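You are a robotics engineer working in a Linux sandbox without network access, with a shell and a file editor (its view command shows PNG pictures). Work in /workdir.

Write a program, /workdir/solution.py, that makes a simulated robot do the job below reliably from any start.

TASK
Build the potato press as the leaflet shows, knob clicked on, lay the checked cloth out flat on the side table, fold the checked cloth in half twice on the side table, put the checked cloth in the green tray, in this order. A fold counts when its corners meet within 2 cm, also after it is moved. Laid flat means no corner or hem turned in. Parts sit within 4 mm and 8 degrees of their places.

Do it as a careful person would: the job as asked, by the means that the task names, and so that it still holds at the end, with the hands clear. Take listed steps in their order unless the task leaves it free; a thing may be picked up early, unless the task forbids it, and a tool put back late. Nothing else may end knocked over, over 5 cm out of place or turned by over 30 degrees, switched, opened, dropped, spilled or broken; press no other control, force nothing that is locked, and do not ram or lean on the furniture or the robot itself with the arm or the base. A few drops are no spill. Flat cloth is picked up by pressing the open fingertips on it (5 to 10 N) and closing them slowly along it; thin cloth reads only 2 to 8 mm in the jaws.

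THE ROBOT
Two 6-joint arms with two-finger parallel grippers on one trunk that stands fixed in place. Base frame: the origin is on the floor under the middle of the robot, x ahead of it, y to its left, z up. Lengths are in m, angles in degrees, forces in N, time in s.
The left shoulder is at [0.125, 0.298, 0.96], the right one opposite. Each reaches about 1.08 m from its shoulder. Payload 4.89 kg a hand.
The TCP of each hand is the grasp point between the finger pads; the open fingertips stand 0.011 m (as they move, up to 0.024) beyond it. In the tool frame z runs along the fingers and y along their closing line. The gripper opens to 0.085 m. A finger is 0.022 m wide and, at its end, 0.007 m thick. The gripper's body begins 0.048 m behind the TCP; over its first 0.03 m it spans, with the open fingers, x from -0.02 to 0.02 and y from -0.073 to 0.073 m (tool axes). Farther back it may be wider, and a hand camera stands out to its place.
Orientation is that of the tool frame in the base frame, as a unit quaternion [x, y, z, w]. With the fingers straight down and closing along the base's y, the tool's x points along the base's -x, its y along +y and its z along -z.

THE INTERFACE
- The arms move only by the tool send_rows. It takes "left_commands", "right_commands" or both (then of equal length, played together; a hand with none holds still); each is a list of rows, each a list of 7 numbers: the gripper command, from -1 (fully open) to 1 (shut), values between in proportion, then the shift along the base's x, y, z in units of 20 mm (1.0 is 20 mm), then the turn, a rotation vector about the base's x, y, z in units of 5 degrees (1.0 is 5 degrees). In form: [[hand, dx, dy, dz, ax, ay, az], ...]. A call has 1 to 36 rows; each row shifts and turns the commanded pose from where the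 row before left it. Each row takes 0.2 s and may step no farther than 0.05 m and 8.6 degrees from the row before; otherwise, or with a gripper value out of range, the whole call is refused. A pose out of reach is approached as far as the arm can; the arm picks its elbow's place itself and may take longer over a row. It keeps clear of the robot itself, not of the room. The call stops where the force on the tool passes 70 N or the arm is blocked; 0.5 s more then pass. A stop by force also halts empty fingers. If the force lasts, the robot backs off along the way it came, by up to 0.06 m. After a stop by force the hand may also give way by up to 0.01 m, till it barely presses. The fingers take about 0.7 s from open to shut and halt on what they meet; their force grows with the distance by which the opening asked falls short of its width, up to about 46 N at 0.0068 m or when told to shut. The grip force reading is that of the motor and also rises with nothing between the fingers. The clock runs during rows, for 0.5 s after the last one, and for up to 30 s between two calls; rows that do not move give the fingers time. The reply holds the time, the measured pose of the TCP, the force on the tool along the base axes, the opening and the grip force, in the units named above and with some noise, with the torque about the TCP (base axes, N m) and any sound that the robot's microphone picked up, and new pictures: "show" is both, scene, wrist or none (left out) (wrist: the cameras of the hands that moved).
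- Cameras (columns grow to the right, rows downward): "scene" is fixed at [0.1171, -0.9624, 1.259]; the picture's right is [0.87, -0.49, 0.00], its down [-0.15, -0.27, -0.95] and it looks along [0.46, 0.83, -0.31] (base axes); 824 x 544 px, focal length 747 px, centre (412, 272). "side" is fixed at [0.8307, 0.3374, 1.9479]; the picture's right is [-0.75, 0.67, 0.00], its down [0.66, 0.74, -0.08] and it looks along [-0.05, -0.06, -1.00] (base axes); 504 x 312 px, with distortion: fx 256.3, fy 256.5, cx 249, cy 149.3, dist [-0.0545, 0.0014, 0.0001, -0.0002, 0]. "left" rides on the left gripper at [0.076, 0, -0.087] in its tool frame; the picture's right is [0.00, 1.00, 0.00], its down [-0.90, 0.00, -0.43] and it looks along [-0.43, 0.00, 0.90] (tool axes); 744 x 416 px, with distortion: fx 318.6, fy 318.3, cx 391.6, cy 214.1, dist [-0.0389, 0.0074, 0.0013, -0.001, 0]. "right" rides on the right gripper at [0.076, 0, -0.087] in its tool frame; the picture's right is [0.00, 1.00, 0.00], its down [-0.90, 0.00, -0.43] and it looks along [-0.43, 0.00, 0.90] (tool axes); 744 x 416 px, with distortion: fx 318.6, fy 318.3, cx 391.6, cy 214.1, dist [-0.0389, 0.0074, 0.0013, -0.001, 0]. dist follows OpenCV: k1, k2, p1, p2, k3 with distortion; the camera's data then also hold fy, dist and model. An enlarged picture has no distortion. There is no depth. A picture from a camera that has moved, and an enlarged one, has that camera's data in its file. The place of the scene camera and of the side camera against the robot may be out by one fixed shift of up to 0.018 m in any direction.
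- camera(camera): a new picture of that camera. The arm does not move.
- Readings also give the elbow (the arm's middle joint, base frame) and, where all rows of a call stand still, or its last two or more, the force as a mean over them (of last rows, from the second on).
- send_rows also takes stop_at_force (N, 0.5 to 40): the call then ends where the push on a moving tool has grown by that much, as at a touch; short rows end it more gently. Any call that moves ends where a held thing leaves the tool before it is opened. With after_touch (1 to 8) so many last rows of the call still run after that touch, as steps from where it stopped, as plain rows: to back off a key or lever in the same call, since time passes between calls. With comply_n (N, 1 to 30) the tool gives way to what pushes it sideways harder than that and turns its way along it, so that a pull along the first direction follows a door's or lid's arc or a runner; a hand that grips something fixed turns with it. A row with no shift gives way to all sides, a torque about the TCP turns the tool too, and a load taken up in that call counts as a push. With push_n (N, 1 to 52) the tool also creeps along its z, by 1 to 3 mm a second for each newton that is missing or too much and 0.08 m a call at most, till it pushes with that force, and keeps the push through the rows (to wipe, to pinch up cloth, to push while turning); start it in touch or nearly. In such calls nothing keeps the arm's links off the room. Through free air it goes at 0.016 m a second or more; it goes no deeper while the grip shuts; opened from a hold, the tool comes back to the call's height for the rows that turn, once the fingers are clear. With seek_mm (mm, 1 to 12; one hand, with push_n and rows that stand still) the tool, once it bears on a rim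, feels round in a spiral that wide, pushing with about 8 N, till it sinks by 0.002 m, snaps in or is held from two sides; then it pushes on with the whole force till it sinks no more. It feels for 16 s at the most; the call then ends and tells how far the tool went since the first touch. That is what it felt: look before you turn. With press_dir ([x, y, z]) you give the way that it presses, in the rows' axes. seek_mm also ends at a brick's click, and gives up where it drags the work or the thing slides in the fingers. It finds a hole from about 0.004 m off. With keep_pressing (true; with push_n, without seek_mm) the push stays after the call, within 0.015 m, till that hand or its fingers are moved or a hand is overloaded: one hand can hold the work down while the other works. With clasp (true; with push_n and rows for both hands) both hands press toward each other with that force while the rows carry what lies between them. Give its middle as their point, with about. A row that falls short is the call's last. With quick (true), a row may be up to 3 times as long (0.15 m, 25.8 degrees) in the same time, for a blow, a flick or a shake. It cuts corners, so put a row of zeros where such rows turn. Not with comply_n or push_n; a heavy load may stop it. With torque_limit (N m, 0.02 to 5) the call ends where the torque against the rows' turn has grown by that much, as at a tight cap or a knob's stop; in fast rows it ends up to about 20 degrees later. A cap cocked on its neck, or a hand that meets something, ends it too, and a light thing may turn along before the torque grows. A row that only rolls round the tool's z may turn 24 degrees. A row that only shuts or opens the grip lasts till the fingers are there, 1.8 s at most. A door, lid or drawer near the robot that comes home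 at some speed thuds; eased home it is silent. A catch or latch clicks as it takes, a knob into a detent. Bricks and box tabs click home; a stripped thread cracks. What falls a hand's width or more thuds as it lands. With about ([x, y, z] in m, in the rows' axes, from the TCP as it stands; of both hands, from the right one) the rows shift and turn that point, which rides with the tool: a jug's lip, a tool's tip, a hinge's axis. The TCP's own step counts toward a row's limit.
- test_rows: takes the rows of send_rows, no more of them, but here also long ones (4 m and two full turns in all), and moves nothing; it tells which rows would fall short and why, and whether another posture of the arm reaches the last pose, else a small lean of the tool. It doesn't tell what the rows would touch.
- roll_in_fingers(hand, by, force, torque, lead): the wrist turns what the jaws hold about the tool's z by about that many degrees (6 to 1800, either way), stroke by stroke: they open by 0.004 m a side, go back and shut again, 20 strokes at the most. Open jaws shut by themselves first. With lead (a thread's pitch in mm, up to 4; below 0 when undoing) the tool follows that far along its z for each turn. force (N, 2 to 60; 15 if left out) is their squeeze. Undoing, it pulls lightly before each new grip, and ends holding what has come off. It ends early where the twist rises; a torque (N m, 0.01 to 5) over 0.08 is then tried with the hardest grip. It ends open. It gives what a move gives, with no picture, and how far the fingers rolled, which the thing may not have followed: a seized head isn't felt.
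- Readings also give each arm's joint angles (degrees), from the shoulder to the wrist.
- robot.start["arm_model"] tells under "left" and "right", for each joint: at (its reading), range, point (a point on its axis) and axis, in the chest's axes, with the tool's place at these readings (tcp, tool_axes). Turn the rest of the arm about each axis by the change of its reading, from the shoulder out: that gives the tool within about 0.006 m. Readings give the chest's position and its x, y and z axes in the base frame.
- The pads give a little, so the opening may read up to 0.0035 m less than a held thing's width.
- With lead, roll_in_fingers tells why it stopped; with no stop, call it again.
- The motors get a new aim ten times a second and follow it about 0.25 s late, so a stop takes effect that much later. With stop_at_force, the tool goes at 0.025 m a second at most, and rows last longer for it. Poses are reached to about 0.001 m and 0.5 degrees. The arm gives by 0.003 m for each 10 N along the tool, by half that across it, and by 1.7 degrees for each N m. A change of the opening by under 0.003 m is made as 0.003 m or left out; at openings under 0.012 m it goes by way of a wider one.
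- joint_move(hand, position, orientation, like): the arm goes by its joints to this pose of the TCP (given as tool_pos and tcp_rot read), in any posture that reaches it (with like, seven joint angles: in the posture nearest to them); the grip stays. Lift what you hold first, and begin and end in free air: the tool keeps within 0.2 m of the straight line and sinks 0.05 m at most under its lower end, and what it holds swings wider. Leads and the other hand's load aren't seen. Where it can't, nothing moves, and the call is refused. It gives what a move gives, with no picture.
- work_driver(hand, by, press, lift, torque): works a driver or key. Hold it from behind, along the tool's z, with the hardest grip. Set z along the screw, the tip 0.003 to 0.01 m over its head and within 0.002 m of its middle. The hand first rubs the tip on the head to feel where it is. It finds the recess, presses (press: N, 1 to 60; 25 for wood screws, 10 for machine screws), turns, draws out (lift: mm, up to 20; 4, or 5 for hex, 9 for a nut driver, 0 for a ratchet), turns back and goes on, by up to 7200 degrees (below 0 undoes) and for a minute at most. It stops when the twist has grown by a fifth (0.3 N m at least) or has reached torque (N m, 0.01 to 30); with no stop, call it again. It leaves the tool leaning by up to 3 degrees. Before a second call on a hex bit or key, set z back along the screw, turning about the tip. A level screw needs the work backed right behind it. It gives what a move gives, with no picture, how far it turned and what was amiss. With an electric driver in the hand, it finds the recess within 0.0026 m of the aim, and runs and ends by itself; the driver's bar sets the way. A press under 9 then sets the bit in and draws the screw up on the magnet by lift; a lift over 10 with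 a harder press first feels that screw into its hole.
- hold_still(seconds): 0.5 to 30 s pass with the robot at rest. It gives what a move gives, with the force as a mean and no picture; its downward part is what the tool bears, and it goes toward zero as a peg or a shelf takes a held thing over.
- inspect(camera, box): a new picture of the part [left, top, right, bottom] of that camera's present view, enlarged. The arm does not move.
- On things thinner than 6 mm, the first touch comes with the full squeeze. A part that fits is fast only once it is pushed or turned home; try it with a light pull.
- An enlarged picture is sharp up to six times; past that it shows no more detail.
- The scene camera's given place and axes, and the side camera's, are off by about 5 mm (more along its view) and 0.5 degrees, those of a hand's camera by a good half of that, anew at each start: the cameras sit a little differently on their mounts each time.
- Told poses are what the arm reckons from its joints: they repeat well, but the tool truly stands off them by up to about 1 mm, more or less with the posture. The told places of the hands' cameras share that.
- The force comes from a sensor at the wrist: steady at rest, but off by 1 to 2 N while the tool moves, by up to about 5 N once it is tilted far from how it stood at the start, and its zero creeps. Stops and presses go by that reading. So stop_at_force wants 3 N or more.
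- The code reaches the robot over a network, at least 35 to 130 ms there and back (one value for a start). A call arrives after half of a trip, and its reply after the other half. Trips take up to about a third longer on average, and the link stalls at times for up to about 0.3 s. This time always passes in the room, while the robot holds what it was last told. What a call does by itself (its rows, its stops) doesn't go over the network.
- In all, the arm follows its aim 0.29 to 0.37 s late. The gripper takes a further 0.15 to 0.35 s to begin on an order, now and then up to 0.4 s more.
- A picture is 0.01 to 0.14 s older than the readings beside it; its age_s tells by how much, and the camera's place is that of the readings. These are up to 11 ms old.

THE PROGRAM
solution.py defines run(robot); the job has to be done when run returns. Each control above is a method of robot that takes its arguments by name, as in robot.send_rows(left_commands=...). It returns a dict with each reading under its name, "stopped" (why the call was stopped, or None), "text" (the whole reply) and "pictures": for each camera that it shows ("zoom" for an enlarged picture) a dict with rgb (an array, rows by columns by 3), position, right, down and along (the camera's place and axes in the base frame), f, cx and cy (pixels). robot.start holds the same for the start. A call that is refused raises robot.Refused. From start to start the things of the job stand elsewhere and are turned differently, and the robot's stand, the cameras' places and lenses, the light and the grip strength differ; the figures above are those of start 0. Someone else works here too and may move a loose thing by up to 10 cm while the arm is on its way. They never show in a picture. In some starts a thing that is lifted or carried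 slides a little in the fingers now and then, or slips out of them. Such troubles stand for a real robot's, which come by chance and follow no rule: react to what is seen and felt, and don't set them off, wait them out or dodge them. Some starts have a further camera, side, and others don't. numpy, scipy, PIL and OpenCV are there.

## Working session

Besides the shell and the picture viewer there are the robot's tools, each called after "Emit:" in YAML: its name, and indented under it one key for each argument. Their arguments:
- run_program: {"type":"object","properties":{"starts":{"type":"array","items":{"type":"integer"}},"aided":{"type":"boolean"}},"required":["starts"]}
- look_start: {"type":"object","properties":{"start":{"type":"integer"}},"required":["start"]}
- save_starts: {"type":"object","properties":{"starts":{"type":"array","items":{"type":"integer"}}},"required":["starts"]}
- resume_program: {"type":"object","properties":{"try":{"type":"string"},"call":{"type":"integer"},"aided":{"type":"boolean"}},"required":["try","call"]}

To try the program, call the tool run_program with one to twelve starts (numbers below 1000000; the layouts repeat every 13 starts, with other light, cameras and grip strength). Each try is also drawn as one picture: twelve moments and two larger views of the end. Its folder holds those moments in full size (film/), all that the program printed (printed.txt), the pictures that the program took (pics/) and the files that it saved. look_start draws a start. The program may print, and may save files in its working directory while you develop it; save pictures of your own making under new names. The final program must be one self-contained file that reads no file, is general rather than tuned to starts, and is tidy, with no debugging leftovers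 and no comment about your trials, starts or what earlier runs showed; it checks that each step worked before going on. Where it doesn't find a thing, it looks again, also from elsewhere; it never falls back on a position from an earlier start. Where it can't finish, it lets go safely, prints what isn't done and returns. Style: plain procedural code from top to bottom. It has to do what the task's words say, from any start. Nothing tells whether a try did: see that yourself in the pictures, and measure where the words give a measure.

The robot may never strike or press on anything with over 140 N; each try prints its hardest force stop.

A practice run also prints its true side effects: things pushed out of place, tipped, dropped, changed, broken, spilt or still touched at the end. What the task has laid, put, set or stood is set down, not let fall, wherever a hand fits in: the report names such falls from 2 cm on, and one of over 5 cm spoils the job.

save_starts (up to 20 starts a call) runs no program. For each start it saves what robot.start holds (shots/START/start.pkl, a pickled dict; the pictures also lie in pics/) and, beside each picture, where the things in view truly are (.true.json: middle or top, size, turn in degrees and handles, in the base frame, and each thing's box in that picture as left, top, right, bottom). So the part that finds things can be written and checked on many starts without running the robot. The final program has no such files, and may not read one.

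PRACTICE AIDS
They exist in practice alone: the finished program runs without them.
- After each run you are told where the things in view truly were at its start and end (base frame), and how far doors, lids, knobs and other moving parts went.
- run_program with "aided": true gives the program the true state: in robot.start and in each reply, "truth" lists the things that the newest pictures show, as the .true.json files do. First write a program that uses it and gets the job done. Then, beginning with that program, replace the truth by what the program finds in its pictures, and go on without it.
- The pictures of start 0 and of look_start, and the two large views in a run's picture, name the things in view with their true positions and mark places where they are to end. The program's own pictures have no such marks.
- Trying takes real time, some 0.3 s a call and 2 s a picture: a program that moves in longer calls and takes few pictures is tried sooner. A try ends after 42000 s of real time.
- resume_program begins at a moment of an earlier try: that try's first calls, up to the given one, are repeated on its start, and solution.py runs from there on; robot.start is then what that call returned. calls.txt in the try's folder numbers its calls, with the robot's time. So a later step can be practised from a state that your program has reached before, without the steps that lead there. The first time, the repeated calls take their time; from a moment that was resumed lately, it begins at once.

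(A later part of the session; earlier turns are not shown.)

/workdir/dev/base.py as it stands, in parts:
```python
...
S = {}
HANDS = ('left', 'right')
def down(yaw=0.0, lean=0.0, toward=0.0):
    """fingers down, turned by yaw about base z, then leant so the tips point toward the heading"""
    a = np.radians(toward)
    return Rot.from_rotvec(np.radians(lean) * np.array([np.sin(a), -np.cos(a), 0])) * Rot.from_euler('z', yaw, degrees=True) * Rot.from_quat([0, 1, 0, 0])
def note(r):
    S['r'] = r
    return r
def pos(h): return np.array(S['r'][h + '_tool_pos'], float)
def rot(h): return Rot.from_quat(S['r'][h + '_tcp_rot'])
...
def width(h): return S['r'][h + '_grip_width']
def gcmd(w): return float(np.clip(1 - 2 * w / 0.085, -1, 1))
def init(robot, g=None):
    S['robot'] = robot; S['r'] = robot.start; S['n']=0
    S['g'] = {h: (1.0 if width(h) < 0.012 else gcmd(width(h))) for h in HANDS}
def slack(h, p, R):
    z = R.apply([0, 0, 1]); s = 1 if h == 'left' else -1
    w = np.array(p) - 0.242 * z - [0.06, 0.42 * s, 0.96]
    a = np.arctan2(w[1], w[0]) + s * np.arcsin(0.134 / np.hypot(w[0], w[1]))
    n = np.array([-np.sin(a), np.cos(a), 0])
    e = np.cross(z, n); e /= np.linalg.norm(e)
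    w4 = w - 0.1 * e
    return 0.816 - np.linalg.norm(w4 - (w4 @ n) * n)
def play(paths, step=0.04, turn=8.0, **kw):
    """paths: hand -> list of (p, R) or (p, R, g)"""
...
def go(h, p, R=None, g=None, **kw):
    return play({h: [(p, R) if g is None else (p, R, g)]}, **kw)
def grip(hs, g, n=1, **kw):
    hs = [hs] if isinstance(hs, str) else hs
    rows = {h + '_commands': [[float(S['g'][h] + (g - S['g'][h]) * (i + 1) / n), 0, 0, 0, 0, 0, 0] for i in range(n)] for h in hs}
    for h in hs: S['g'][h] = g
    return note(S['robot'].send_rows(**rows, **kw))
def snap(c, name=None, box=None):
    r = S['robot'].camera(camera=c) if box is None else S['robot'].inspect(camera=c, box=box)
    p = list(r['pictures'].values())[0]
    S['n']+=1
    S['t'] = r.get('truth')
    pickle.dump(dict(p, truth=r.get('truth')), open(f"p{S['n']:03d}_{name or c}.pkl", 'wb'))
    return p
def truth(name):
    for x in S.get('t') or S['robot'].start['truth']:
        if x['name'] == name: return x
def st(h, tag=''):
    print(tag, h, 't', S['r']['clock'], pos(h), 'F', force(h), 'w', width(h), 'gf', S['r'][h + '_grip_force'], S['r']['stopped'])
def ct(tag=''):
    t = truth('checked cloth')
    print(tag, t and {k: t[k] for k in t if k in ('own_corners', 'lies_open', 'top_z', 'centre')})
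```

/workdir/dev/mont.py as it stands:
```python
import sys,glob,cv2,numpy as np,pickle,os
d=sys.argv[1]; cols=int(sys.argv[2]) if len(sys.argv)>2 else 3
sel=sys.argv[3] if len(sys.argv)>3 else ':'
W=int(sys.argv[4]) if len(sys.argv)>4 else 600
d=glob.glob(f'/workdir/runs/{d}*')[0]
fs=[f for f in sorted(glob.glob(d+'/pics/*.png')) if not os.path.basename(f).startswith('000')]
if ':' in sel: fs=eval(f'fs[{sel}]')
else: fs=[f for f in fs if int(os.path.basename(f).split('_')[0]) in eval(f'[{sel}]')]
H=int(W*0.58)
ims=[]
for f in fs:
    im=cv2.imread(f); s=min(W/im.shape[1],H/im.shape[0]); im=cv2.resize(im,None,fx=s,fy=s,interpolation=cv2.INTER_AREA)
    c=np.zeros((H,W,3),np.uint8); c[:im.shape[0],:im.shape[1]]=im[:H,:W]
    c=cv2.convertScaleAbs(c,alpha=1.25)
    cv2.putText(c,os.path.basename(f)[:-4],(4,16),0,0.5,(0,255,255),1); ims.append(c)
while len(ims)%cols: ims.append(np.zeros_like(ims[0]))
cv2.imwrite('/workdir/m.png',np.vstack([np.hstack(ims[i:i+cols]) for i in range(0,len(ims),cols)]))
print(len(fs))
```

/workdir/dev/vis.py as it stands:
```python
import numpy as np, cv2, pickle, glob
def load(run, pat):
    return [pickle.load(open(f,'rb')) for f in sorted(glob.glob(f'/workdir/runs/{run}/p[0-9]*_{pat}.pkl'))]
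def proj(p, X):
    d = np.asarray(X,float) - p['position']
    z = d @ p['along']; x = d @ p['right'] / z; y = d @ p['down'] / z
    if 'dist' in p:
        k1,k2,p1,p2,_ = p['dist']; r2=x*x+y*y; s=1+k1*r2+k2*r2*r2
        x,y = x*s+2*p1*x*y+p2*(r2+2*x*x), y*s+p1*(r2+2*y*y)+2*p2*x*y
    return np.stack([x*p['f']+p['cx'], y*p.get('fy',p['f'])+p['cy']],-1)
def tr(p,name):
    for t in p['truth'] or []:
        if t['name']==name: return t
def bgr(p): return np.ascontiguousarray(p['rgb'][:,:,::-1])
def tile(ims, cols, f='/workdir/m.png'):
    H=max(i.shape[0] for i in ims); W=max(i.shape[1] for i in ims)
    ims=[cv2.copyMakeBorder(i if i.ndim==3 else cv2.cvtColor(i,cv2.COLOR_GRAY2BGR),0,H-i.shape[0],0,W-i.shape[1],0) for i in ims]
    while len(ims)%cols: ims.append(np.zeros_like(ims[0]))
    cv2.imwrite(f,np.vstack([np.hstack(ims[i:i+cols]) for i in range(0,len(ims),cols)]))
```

View /workdir/m.png

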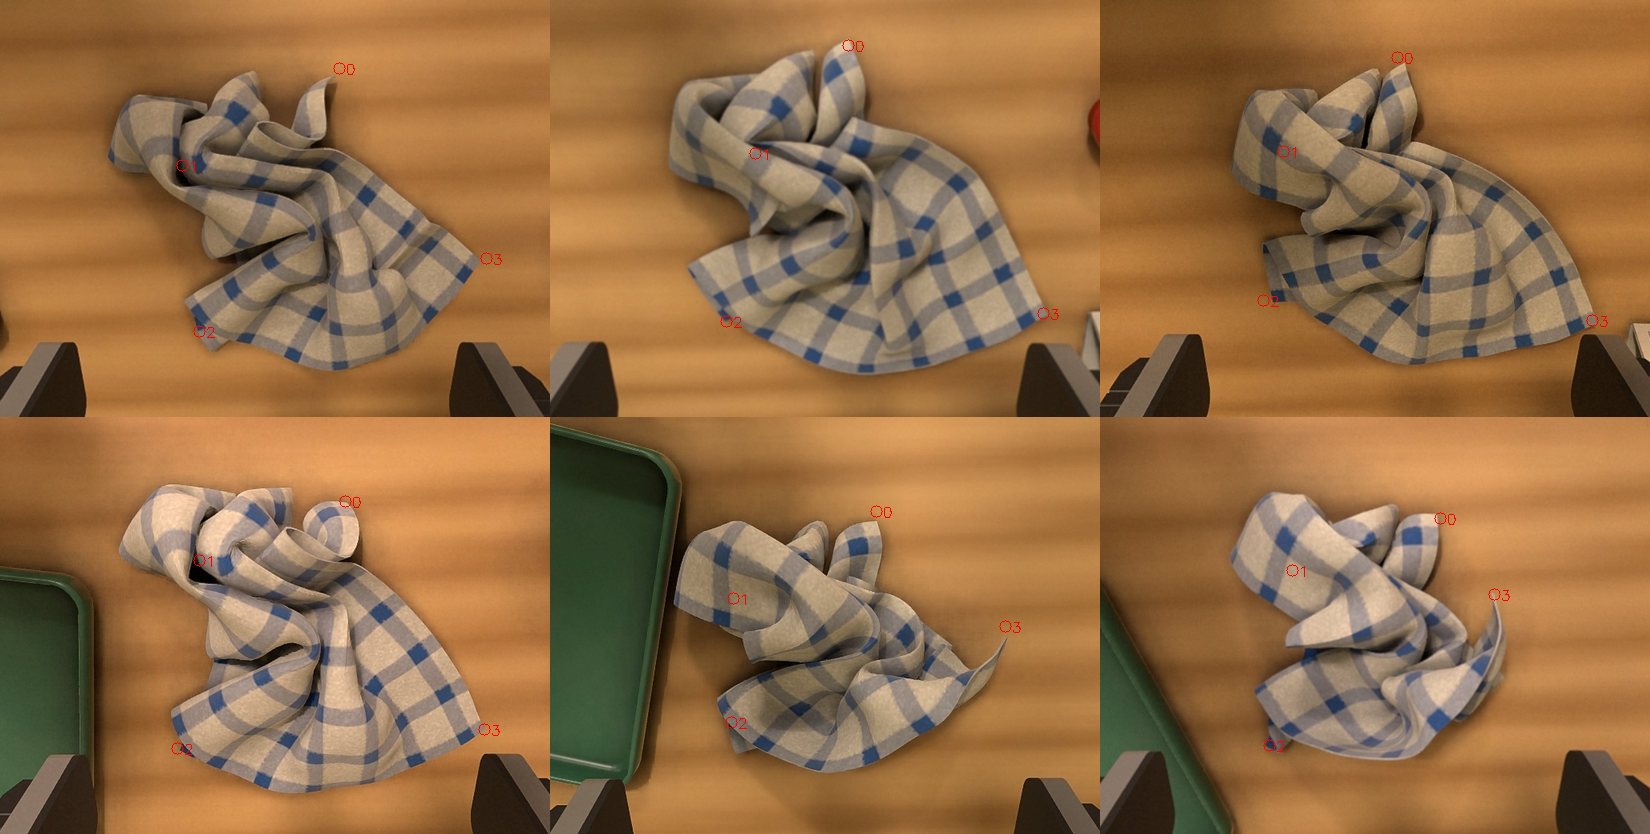

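View /workdir/m2.png

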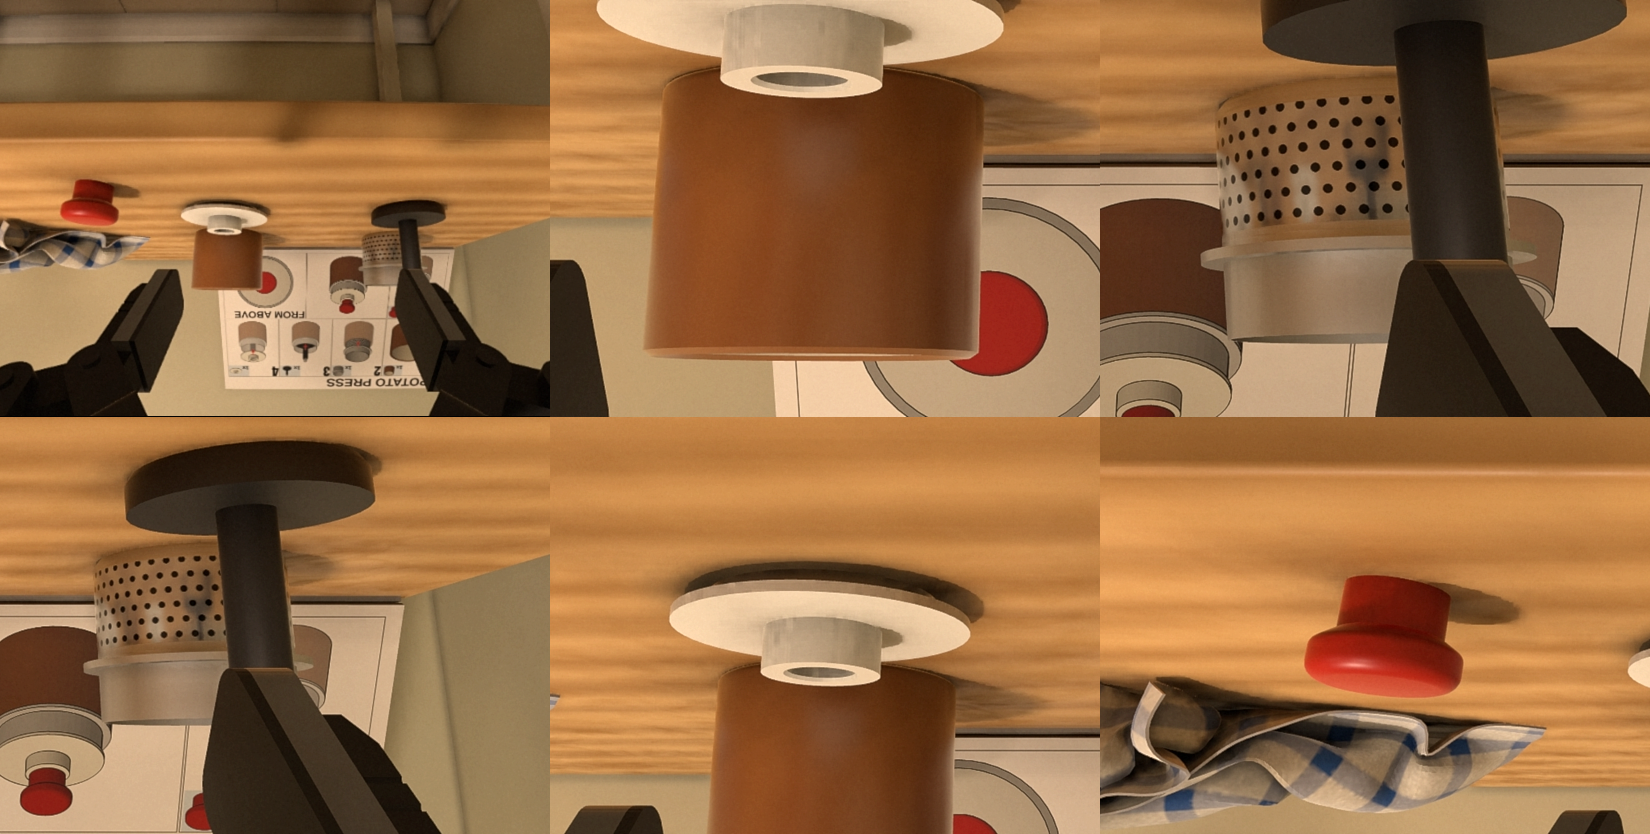

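```bash
cd /workdir
cat >> dev/base.py <<'EOF'
def proj(p, X):
    d = np.array(X) - p['position']
    return np.array([d @ p['right'], d @ p['down']]) / (d @ p['along']) * p['f'] + [p['cx'], p['cy']]
def cam_now(h):
    p0 = S['robot'].start['pictures'][h]; R0 = Rot.from_quat(S['robot'].start[h + '_tcp_rot']); t0 = np.array(S['robot'].start[h + '_tool_pos'])
    D = rot(h) * R0.inv()
    return dict(p0, position=pos(h) + D.apply(p0['position'] - t0), right=D.apply(p0['right']), down=D.apply(p0['down']), along=D.apply(p0['along']))
def zoom(h, X, r, name):
    c = cam_now(h); u = proj(c, X); s = r * c['f'] / ((np.array(X) - c['position']) @ c['along'])
    return snap(h, name, box=[int(max(0, u[0] - s)), int(max(0, u[1] - s)), int(min(744, u[0] + s)), int(min(416, u[1] + s))])
BK = [(0.871,0.436),(0.867,0.509),(0.781,0.367),(0.817,0.53),(0.765,0.409),(0.765,0.416),(0.797,0.457),(0.867,0.447),(0.9,0.45),(0.878,0.494),(0.886,0.443),(0.678,0.304),(0.874,0.477)]
def layout():
    return int(np.argmin(np.linalg.norm(np.array(BK) - truth('press beaker')['centre'][:2], axis=1)))
def unit(v): return np.array(v, float) / np.linalg.norm(v)
def head(v): return float(np.degrees(np.arctan2(v[1], v[0])))
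def dirv(a): return np.array([np.cos(np.radians(a)), np.sin(np.radians(a))])
def wrap(a, m=360): return (a + m / 2) % m - m / 2
def reach(h, p, yaw, margin=0.02):
    t = head(np.array(p[:2]) - [0.06, 0.42 if h == 'left' else -0.42])
    for lean in range(0, 50, 2):
        R = down(yaw, lean, t)
        if slack(h, p, R) > margin: break
    return R
def corners(): return np.array(truth('checked cloth')['own_corners'])
EOF
cat > dev/e4.py <<'EOF'
Z = 0.74
def pinch(spots, w=0.035, z0=0.86):
    """spots: hand -> (xy, yaw)"""
    Rs = {h: reach(h, [*p, Z+0.025], yaw, 0.008) for h, (p, yaw) in spots.items()}
    tcp = {h: np.array([*p, Z]) - 0.024 * Rs[h].apply([0,0,1]) for h, (p, yaw) in spots.items()}
    play({h: [(tcp[h] + [0,0,0.08], reach(h, tcp[h] + [0,0,0.08], spots[h][1]), gcmd(w)), (tcp[h] + [0,0,0.03], Rs[h]), (tcp[h] + [0,0,0.014], Rs[h]), (tcp[h] + [0,0,0.004], Rs[h])] for h in spots}, step=0.05)
    gs = [gcmd(w)] * 3 + list(np.linspace(gcmd(w), 1, 7)[1:]) + [1.0]
    note(S['robot'].send_rows(**{h + '_commands': [[float(g), 0,0,0,0,0,0] for g in gs] for h in spots}, push_n=7, press_dir=[0,0,-1]))
    for h in spots:
        S['g'][h] = 1.0; st(h, 'pinch')
def run(robot):
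    init(robot)
    L = layout()
    off = (0.012, 0.028)[L % 2]
    spin = (0, 60, -60)[L % 3]
    print('layout', L, 'off', off, 'spin', spin)
    c = corners(); m = np.array(truth('checked cloth')['centre'])
    tr = truth('cloth tray'); a = np.radians(tr['yaw'] % 90); ty = tr['top'][1] + 0.115 * (np.cos(a) + np.sin(a)) - 0.008
    y0 = max(ty + 0.015, 0.02)
    d = unit((m - c[3])[:2]); yl = wrap(head(d) + 90, 180); relL = head(d) - yl
    p = c[3,:2] + off * d
    play({'left': [([p[0]-0.05, p[1], 0.95], down(yl), gcmd(0.035))], 'right': [([0.5,-0.2,1.1], down(0))]}, step=0.05)
    pinch({'left': (p, yl)})
    snap('left', 'pinched'); ct('pinched')
    yk = 200 - relL + spin; yk = wrap(yk)
    yk = float(np.clip(yk, -100, 100))
    play({'left': [(pos('left') + [0,0,0.03], None), ([p[0]-0.05, y0+0.18, 0.95], reach('left', [p[0]-0.05, y0+0.18, 0.95], yl)), ([0.72, y0+0.12, 1.17], down(yk/2)), ([0.55, y0+0.07, 1.1], down(yk))]}, step=0.05)
    st('left', 'hang'); snap('scene', 'hang'); ct('hang')
    if width('left') < 0.0005: return
    e = [0.97, y0 + 0.22, 0.79]
    play({'left': [([0.56, y0+0.07, 0.9], None), ([0.66, y0+0.11, 0.81], None), (e, reach('left', e, yk))]}, step=0.04)
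    go('right', [0.66, 0.10, 1.03], down(20, 0), step=0.05)
    zoom('right', [0.75, y0+0.14, Z], 0.17, 'kite'); ct('kite')
    c = corners(); k = 0 if c[0,1] < c[2,1] else 2
    d = unit(unit((c[3]-c[k])[:2]) + dirv(head(c[3]-c[k]) + 90)); yr = wrap(head(d) + 90 - 20, 180) + 20; relR = head(d) - yr
    pinch({'right': (c[k,:2] + off * d, yr)})
    snap('right', 'pinched'); ct('pinched')
    yl = wrap(-135 - relL); yr = wrap(135 - relR)
    print('yaws', yl, yr)
    ins = off * 0.7 + 0.003
    yc = y0 + 0.15; half = 0.15 - ins
    a, b = [0.82, yc + 0.12, 1.0], [0.68, yc - 0.08, 1.0]
    play({'left': [(pos('left') + [-0.03,0,0.04], None), (a, reach('left', a, (yk+yl)/2)), ([0.56, yc + half - 0.015, 1.08], down(yl))],
          'right': [(pos('right') + [0,0,0.04], None), (b, reach('right', b, yr)), ([0.56, yc - half + 0.015, 1.08], down(yr))]}, step=0.05)
    st('left', 'two'); st('right', 'two')
    if width('right') < 0.0005: return
    play({h: [(pos(h) + [0, s * 0.04, 0], None)] for h, s in (('left', 1), ('right', -1))}, step=0.005, stop_at_force=3)
    st('left', 'taut'); st('right', 'taut')
    snap('scene', 'two'); ct('two')
    half = (pos('left')[1] - pos('right')[1]) / 2 - 0.006
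    xe = 0.93 - ins
    paths = {}
    for h, s, yaw in (('left', 1, yl), ('right', -1, yr)):
        y = yc + s * half
        R = reach(h, [xe, y, 0.78], yaw)
        tip = lambda x, z: np.array([x, y, z]) - 0.024 * R.apply([0,0,1])
        paths[h] = [([0.56, y, 0.88], None), ([0.65, y, 0.80], None), (tip(xe-0.02, Z+0.015), R), (tip(xe, Z+0.005), R)]
    play(paths, step=0.04)
    grip(HANDS, gcmd(0.035), 3)
    play({h: [(pos(h) + [0,0,0.03], None), ([0.72, 0.45, 1.12] if h == 'left' else [0.62, -0.15, 1.0], down(0))] for h in HANDS}, step=0.05)
    def look(name, X, r):
        go('left', [X[0] - 0.04, X[1], 1.1], down(0), step=0.05)
        zoom('left', [*X, Z], r, name); ct(name)
    look('flat', (0.78, yc), 0.19)
    c = corners(); print('sides', np.linalg.norm(c - np.roll(c, 1, 0), axis=1))
    o = np.argsort(c[:,0]); near = sorted(o[:2], key=lambda i: -c[i,1]); far = sorted(o[2:], key=lambda i: -c[i,1])
    u = unit((c[far].mean(0) - c[near].mean(0))[:2]); v = np.array([-u[1], u[0]])
    style = (L // 2) % 2
    spots = {}; goal = {}
    for i, (h, s) in enumerate((('left', 1), ('right', -1))):
        if style == 0:
            d = unit(u - s * v); q = off * d
        else:
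            d = u; q = (off - 0.002) * u - s * 0.02 * v
        spots[h] = (c[near[i], :2] + q, wrap(head(d) + 90 - s * 5, 180) + s * 5)
        goal[h] = c[far[i], :2] + q - 2 * (q @ u) * u
    print('style', style, spots)
    pinch(spots)
    snap('left', 'pinchedf'); 
    def fold(spots, goal, H):
        paths = {}
        for h in spots:
            a, b = spots[h][0], goal[h]; paths[h] = []
            for t in np.linspace(0, np.pi, 10)[1:]:
                x = a + (b - a) * (1 - np.cos(t)) / 2; z = Z + 0.008 + H * np.sin(t)
                R = reach(h, [*x, z + 0.024], spots[h][1])
                paths[h].append((np.array([*x, z]) - 0.024 * R.apply([0,0,1]), R))
        play(paths, step=0.03)
        snap('left', 'held'); ct('held')
        grip(list(spots), gcmd(0.035), 3)
        play({h: [(pos(h) + [0,0,0.04], None), (pos(h) + [-0.1,0,0.15] if h == 'left' else [0.62, -0.15, 1.0], down(0))] for h in spots}, step=0.05)
    fold(spots, goal, 0.08)
    look('fold1', (0.85, yc), 0.13)
    c = corners(); print('gaps', np.linalg.norm(c[near] - c[far], axis=1))
    l = c[far[0], :2]; r = c[far[1], :2]; v = unit(l - r); u = np.array([v[1], -v[0]])
    spots = {'left': (l - 0.072 * u - (off - 0.002) * v, wrap(head(v) + 90, 180))}; goal = {'left': r - 0.072 * u + (off - 0.002) * v}
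    pinch(spots)
    fold(spots, goal, 0.08)
    look('fold2', (0.85, yc - 0.07), 0.12)
    c = corners(); print('gaps', np.linalg.norm(c[:,None] - c[None], axis=2).round(3))
EOF
cat dev/base.py dev/e4.py > solution.py
```

```text
(no output)
```

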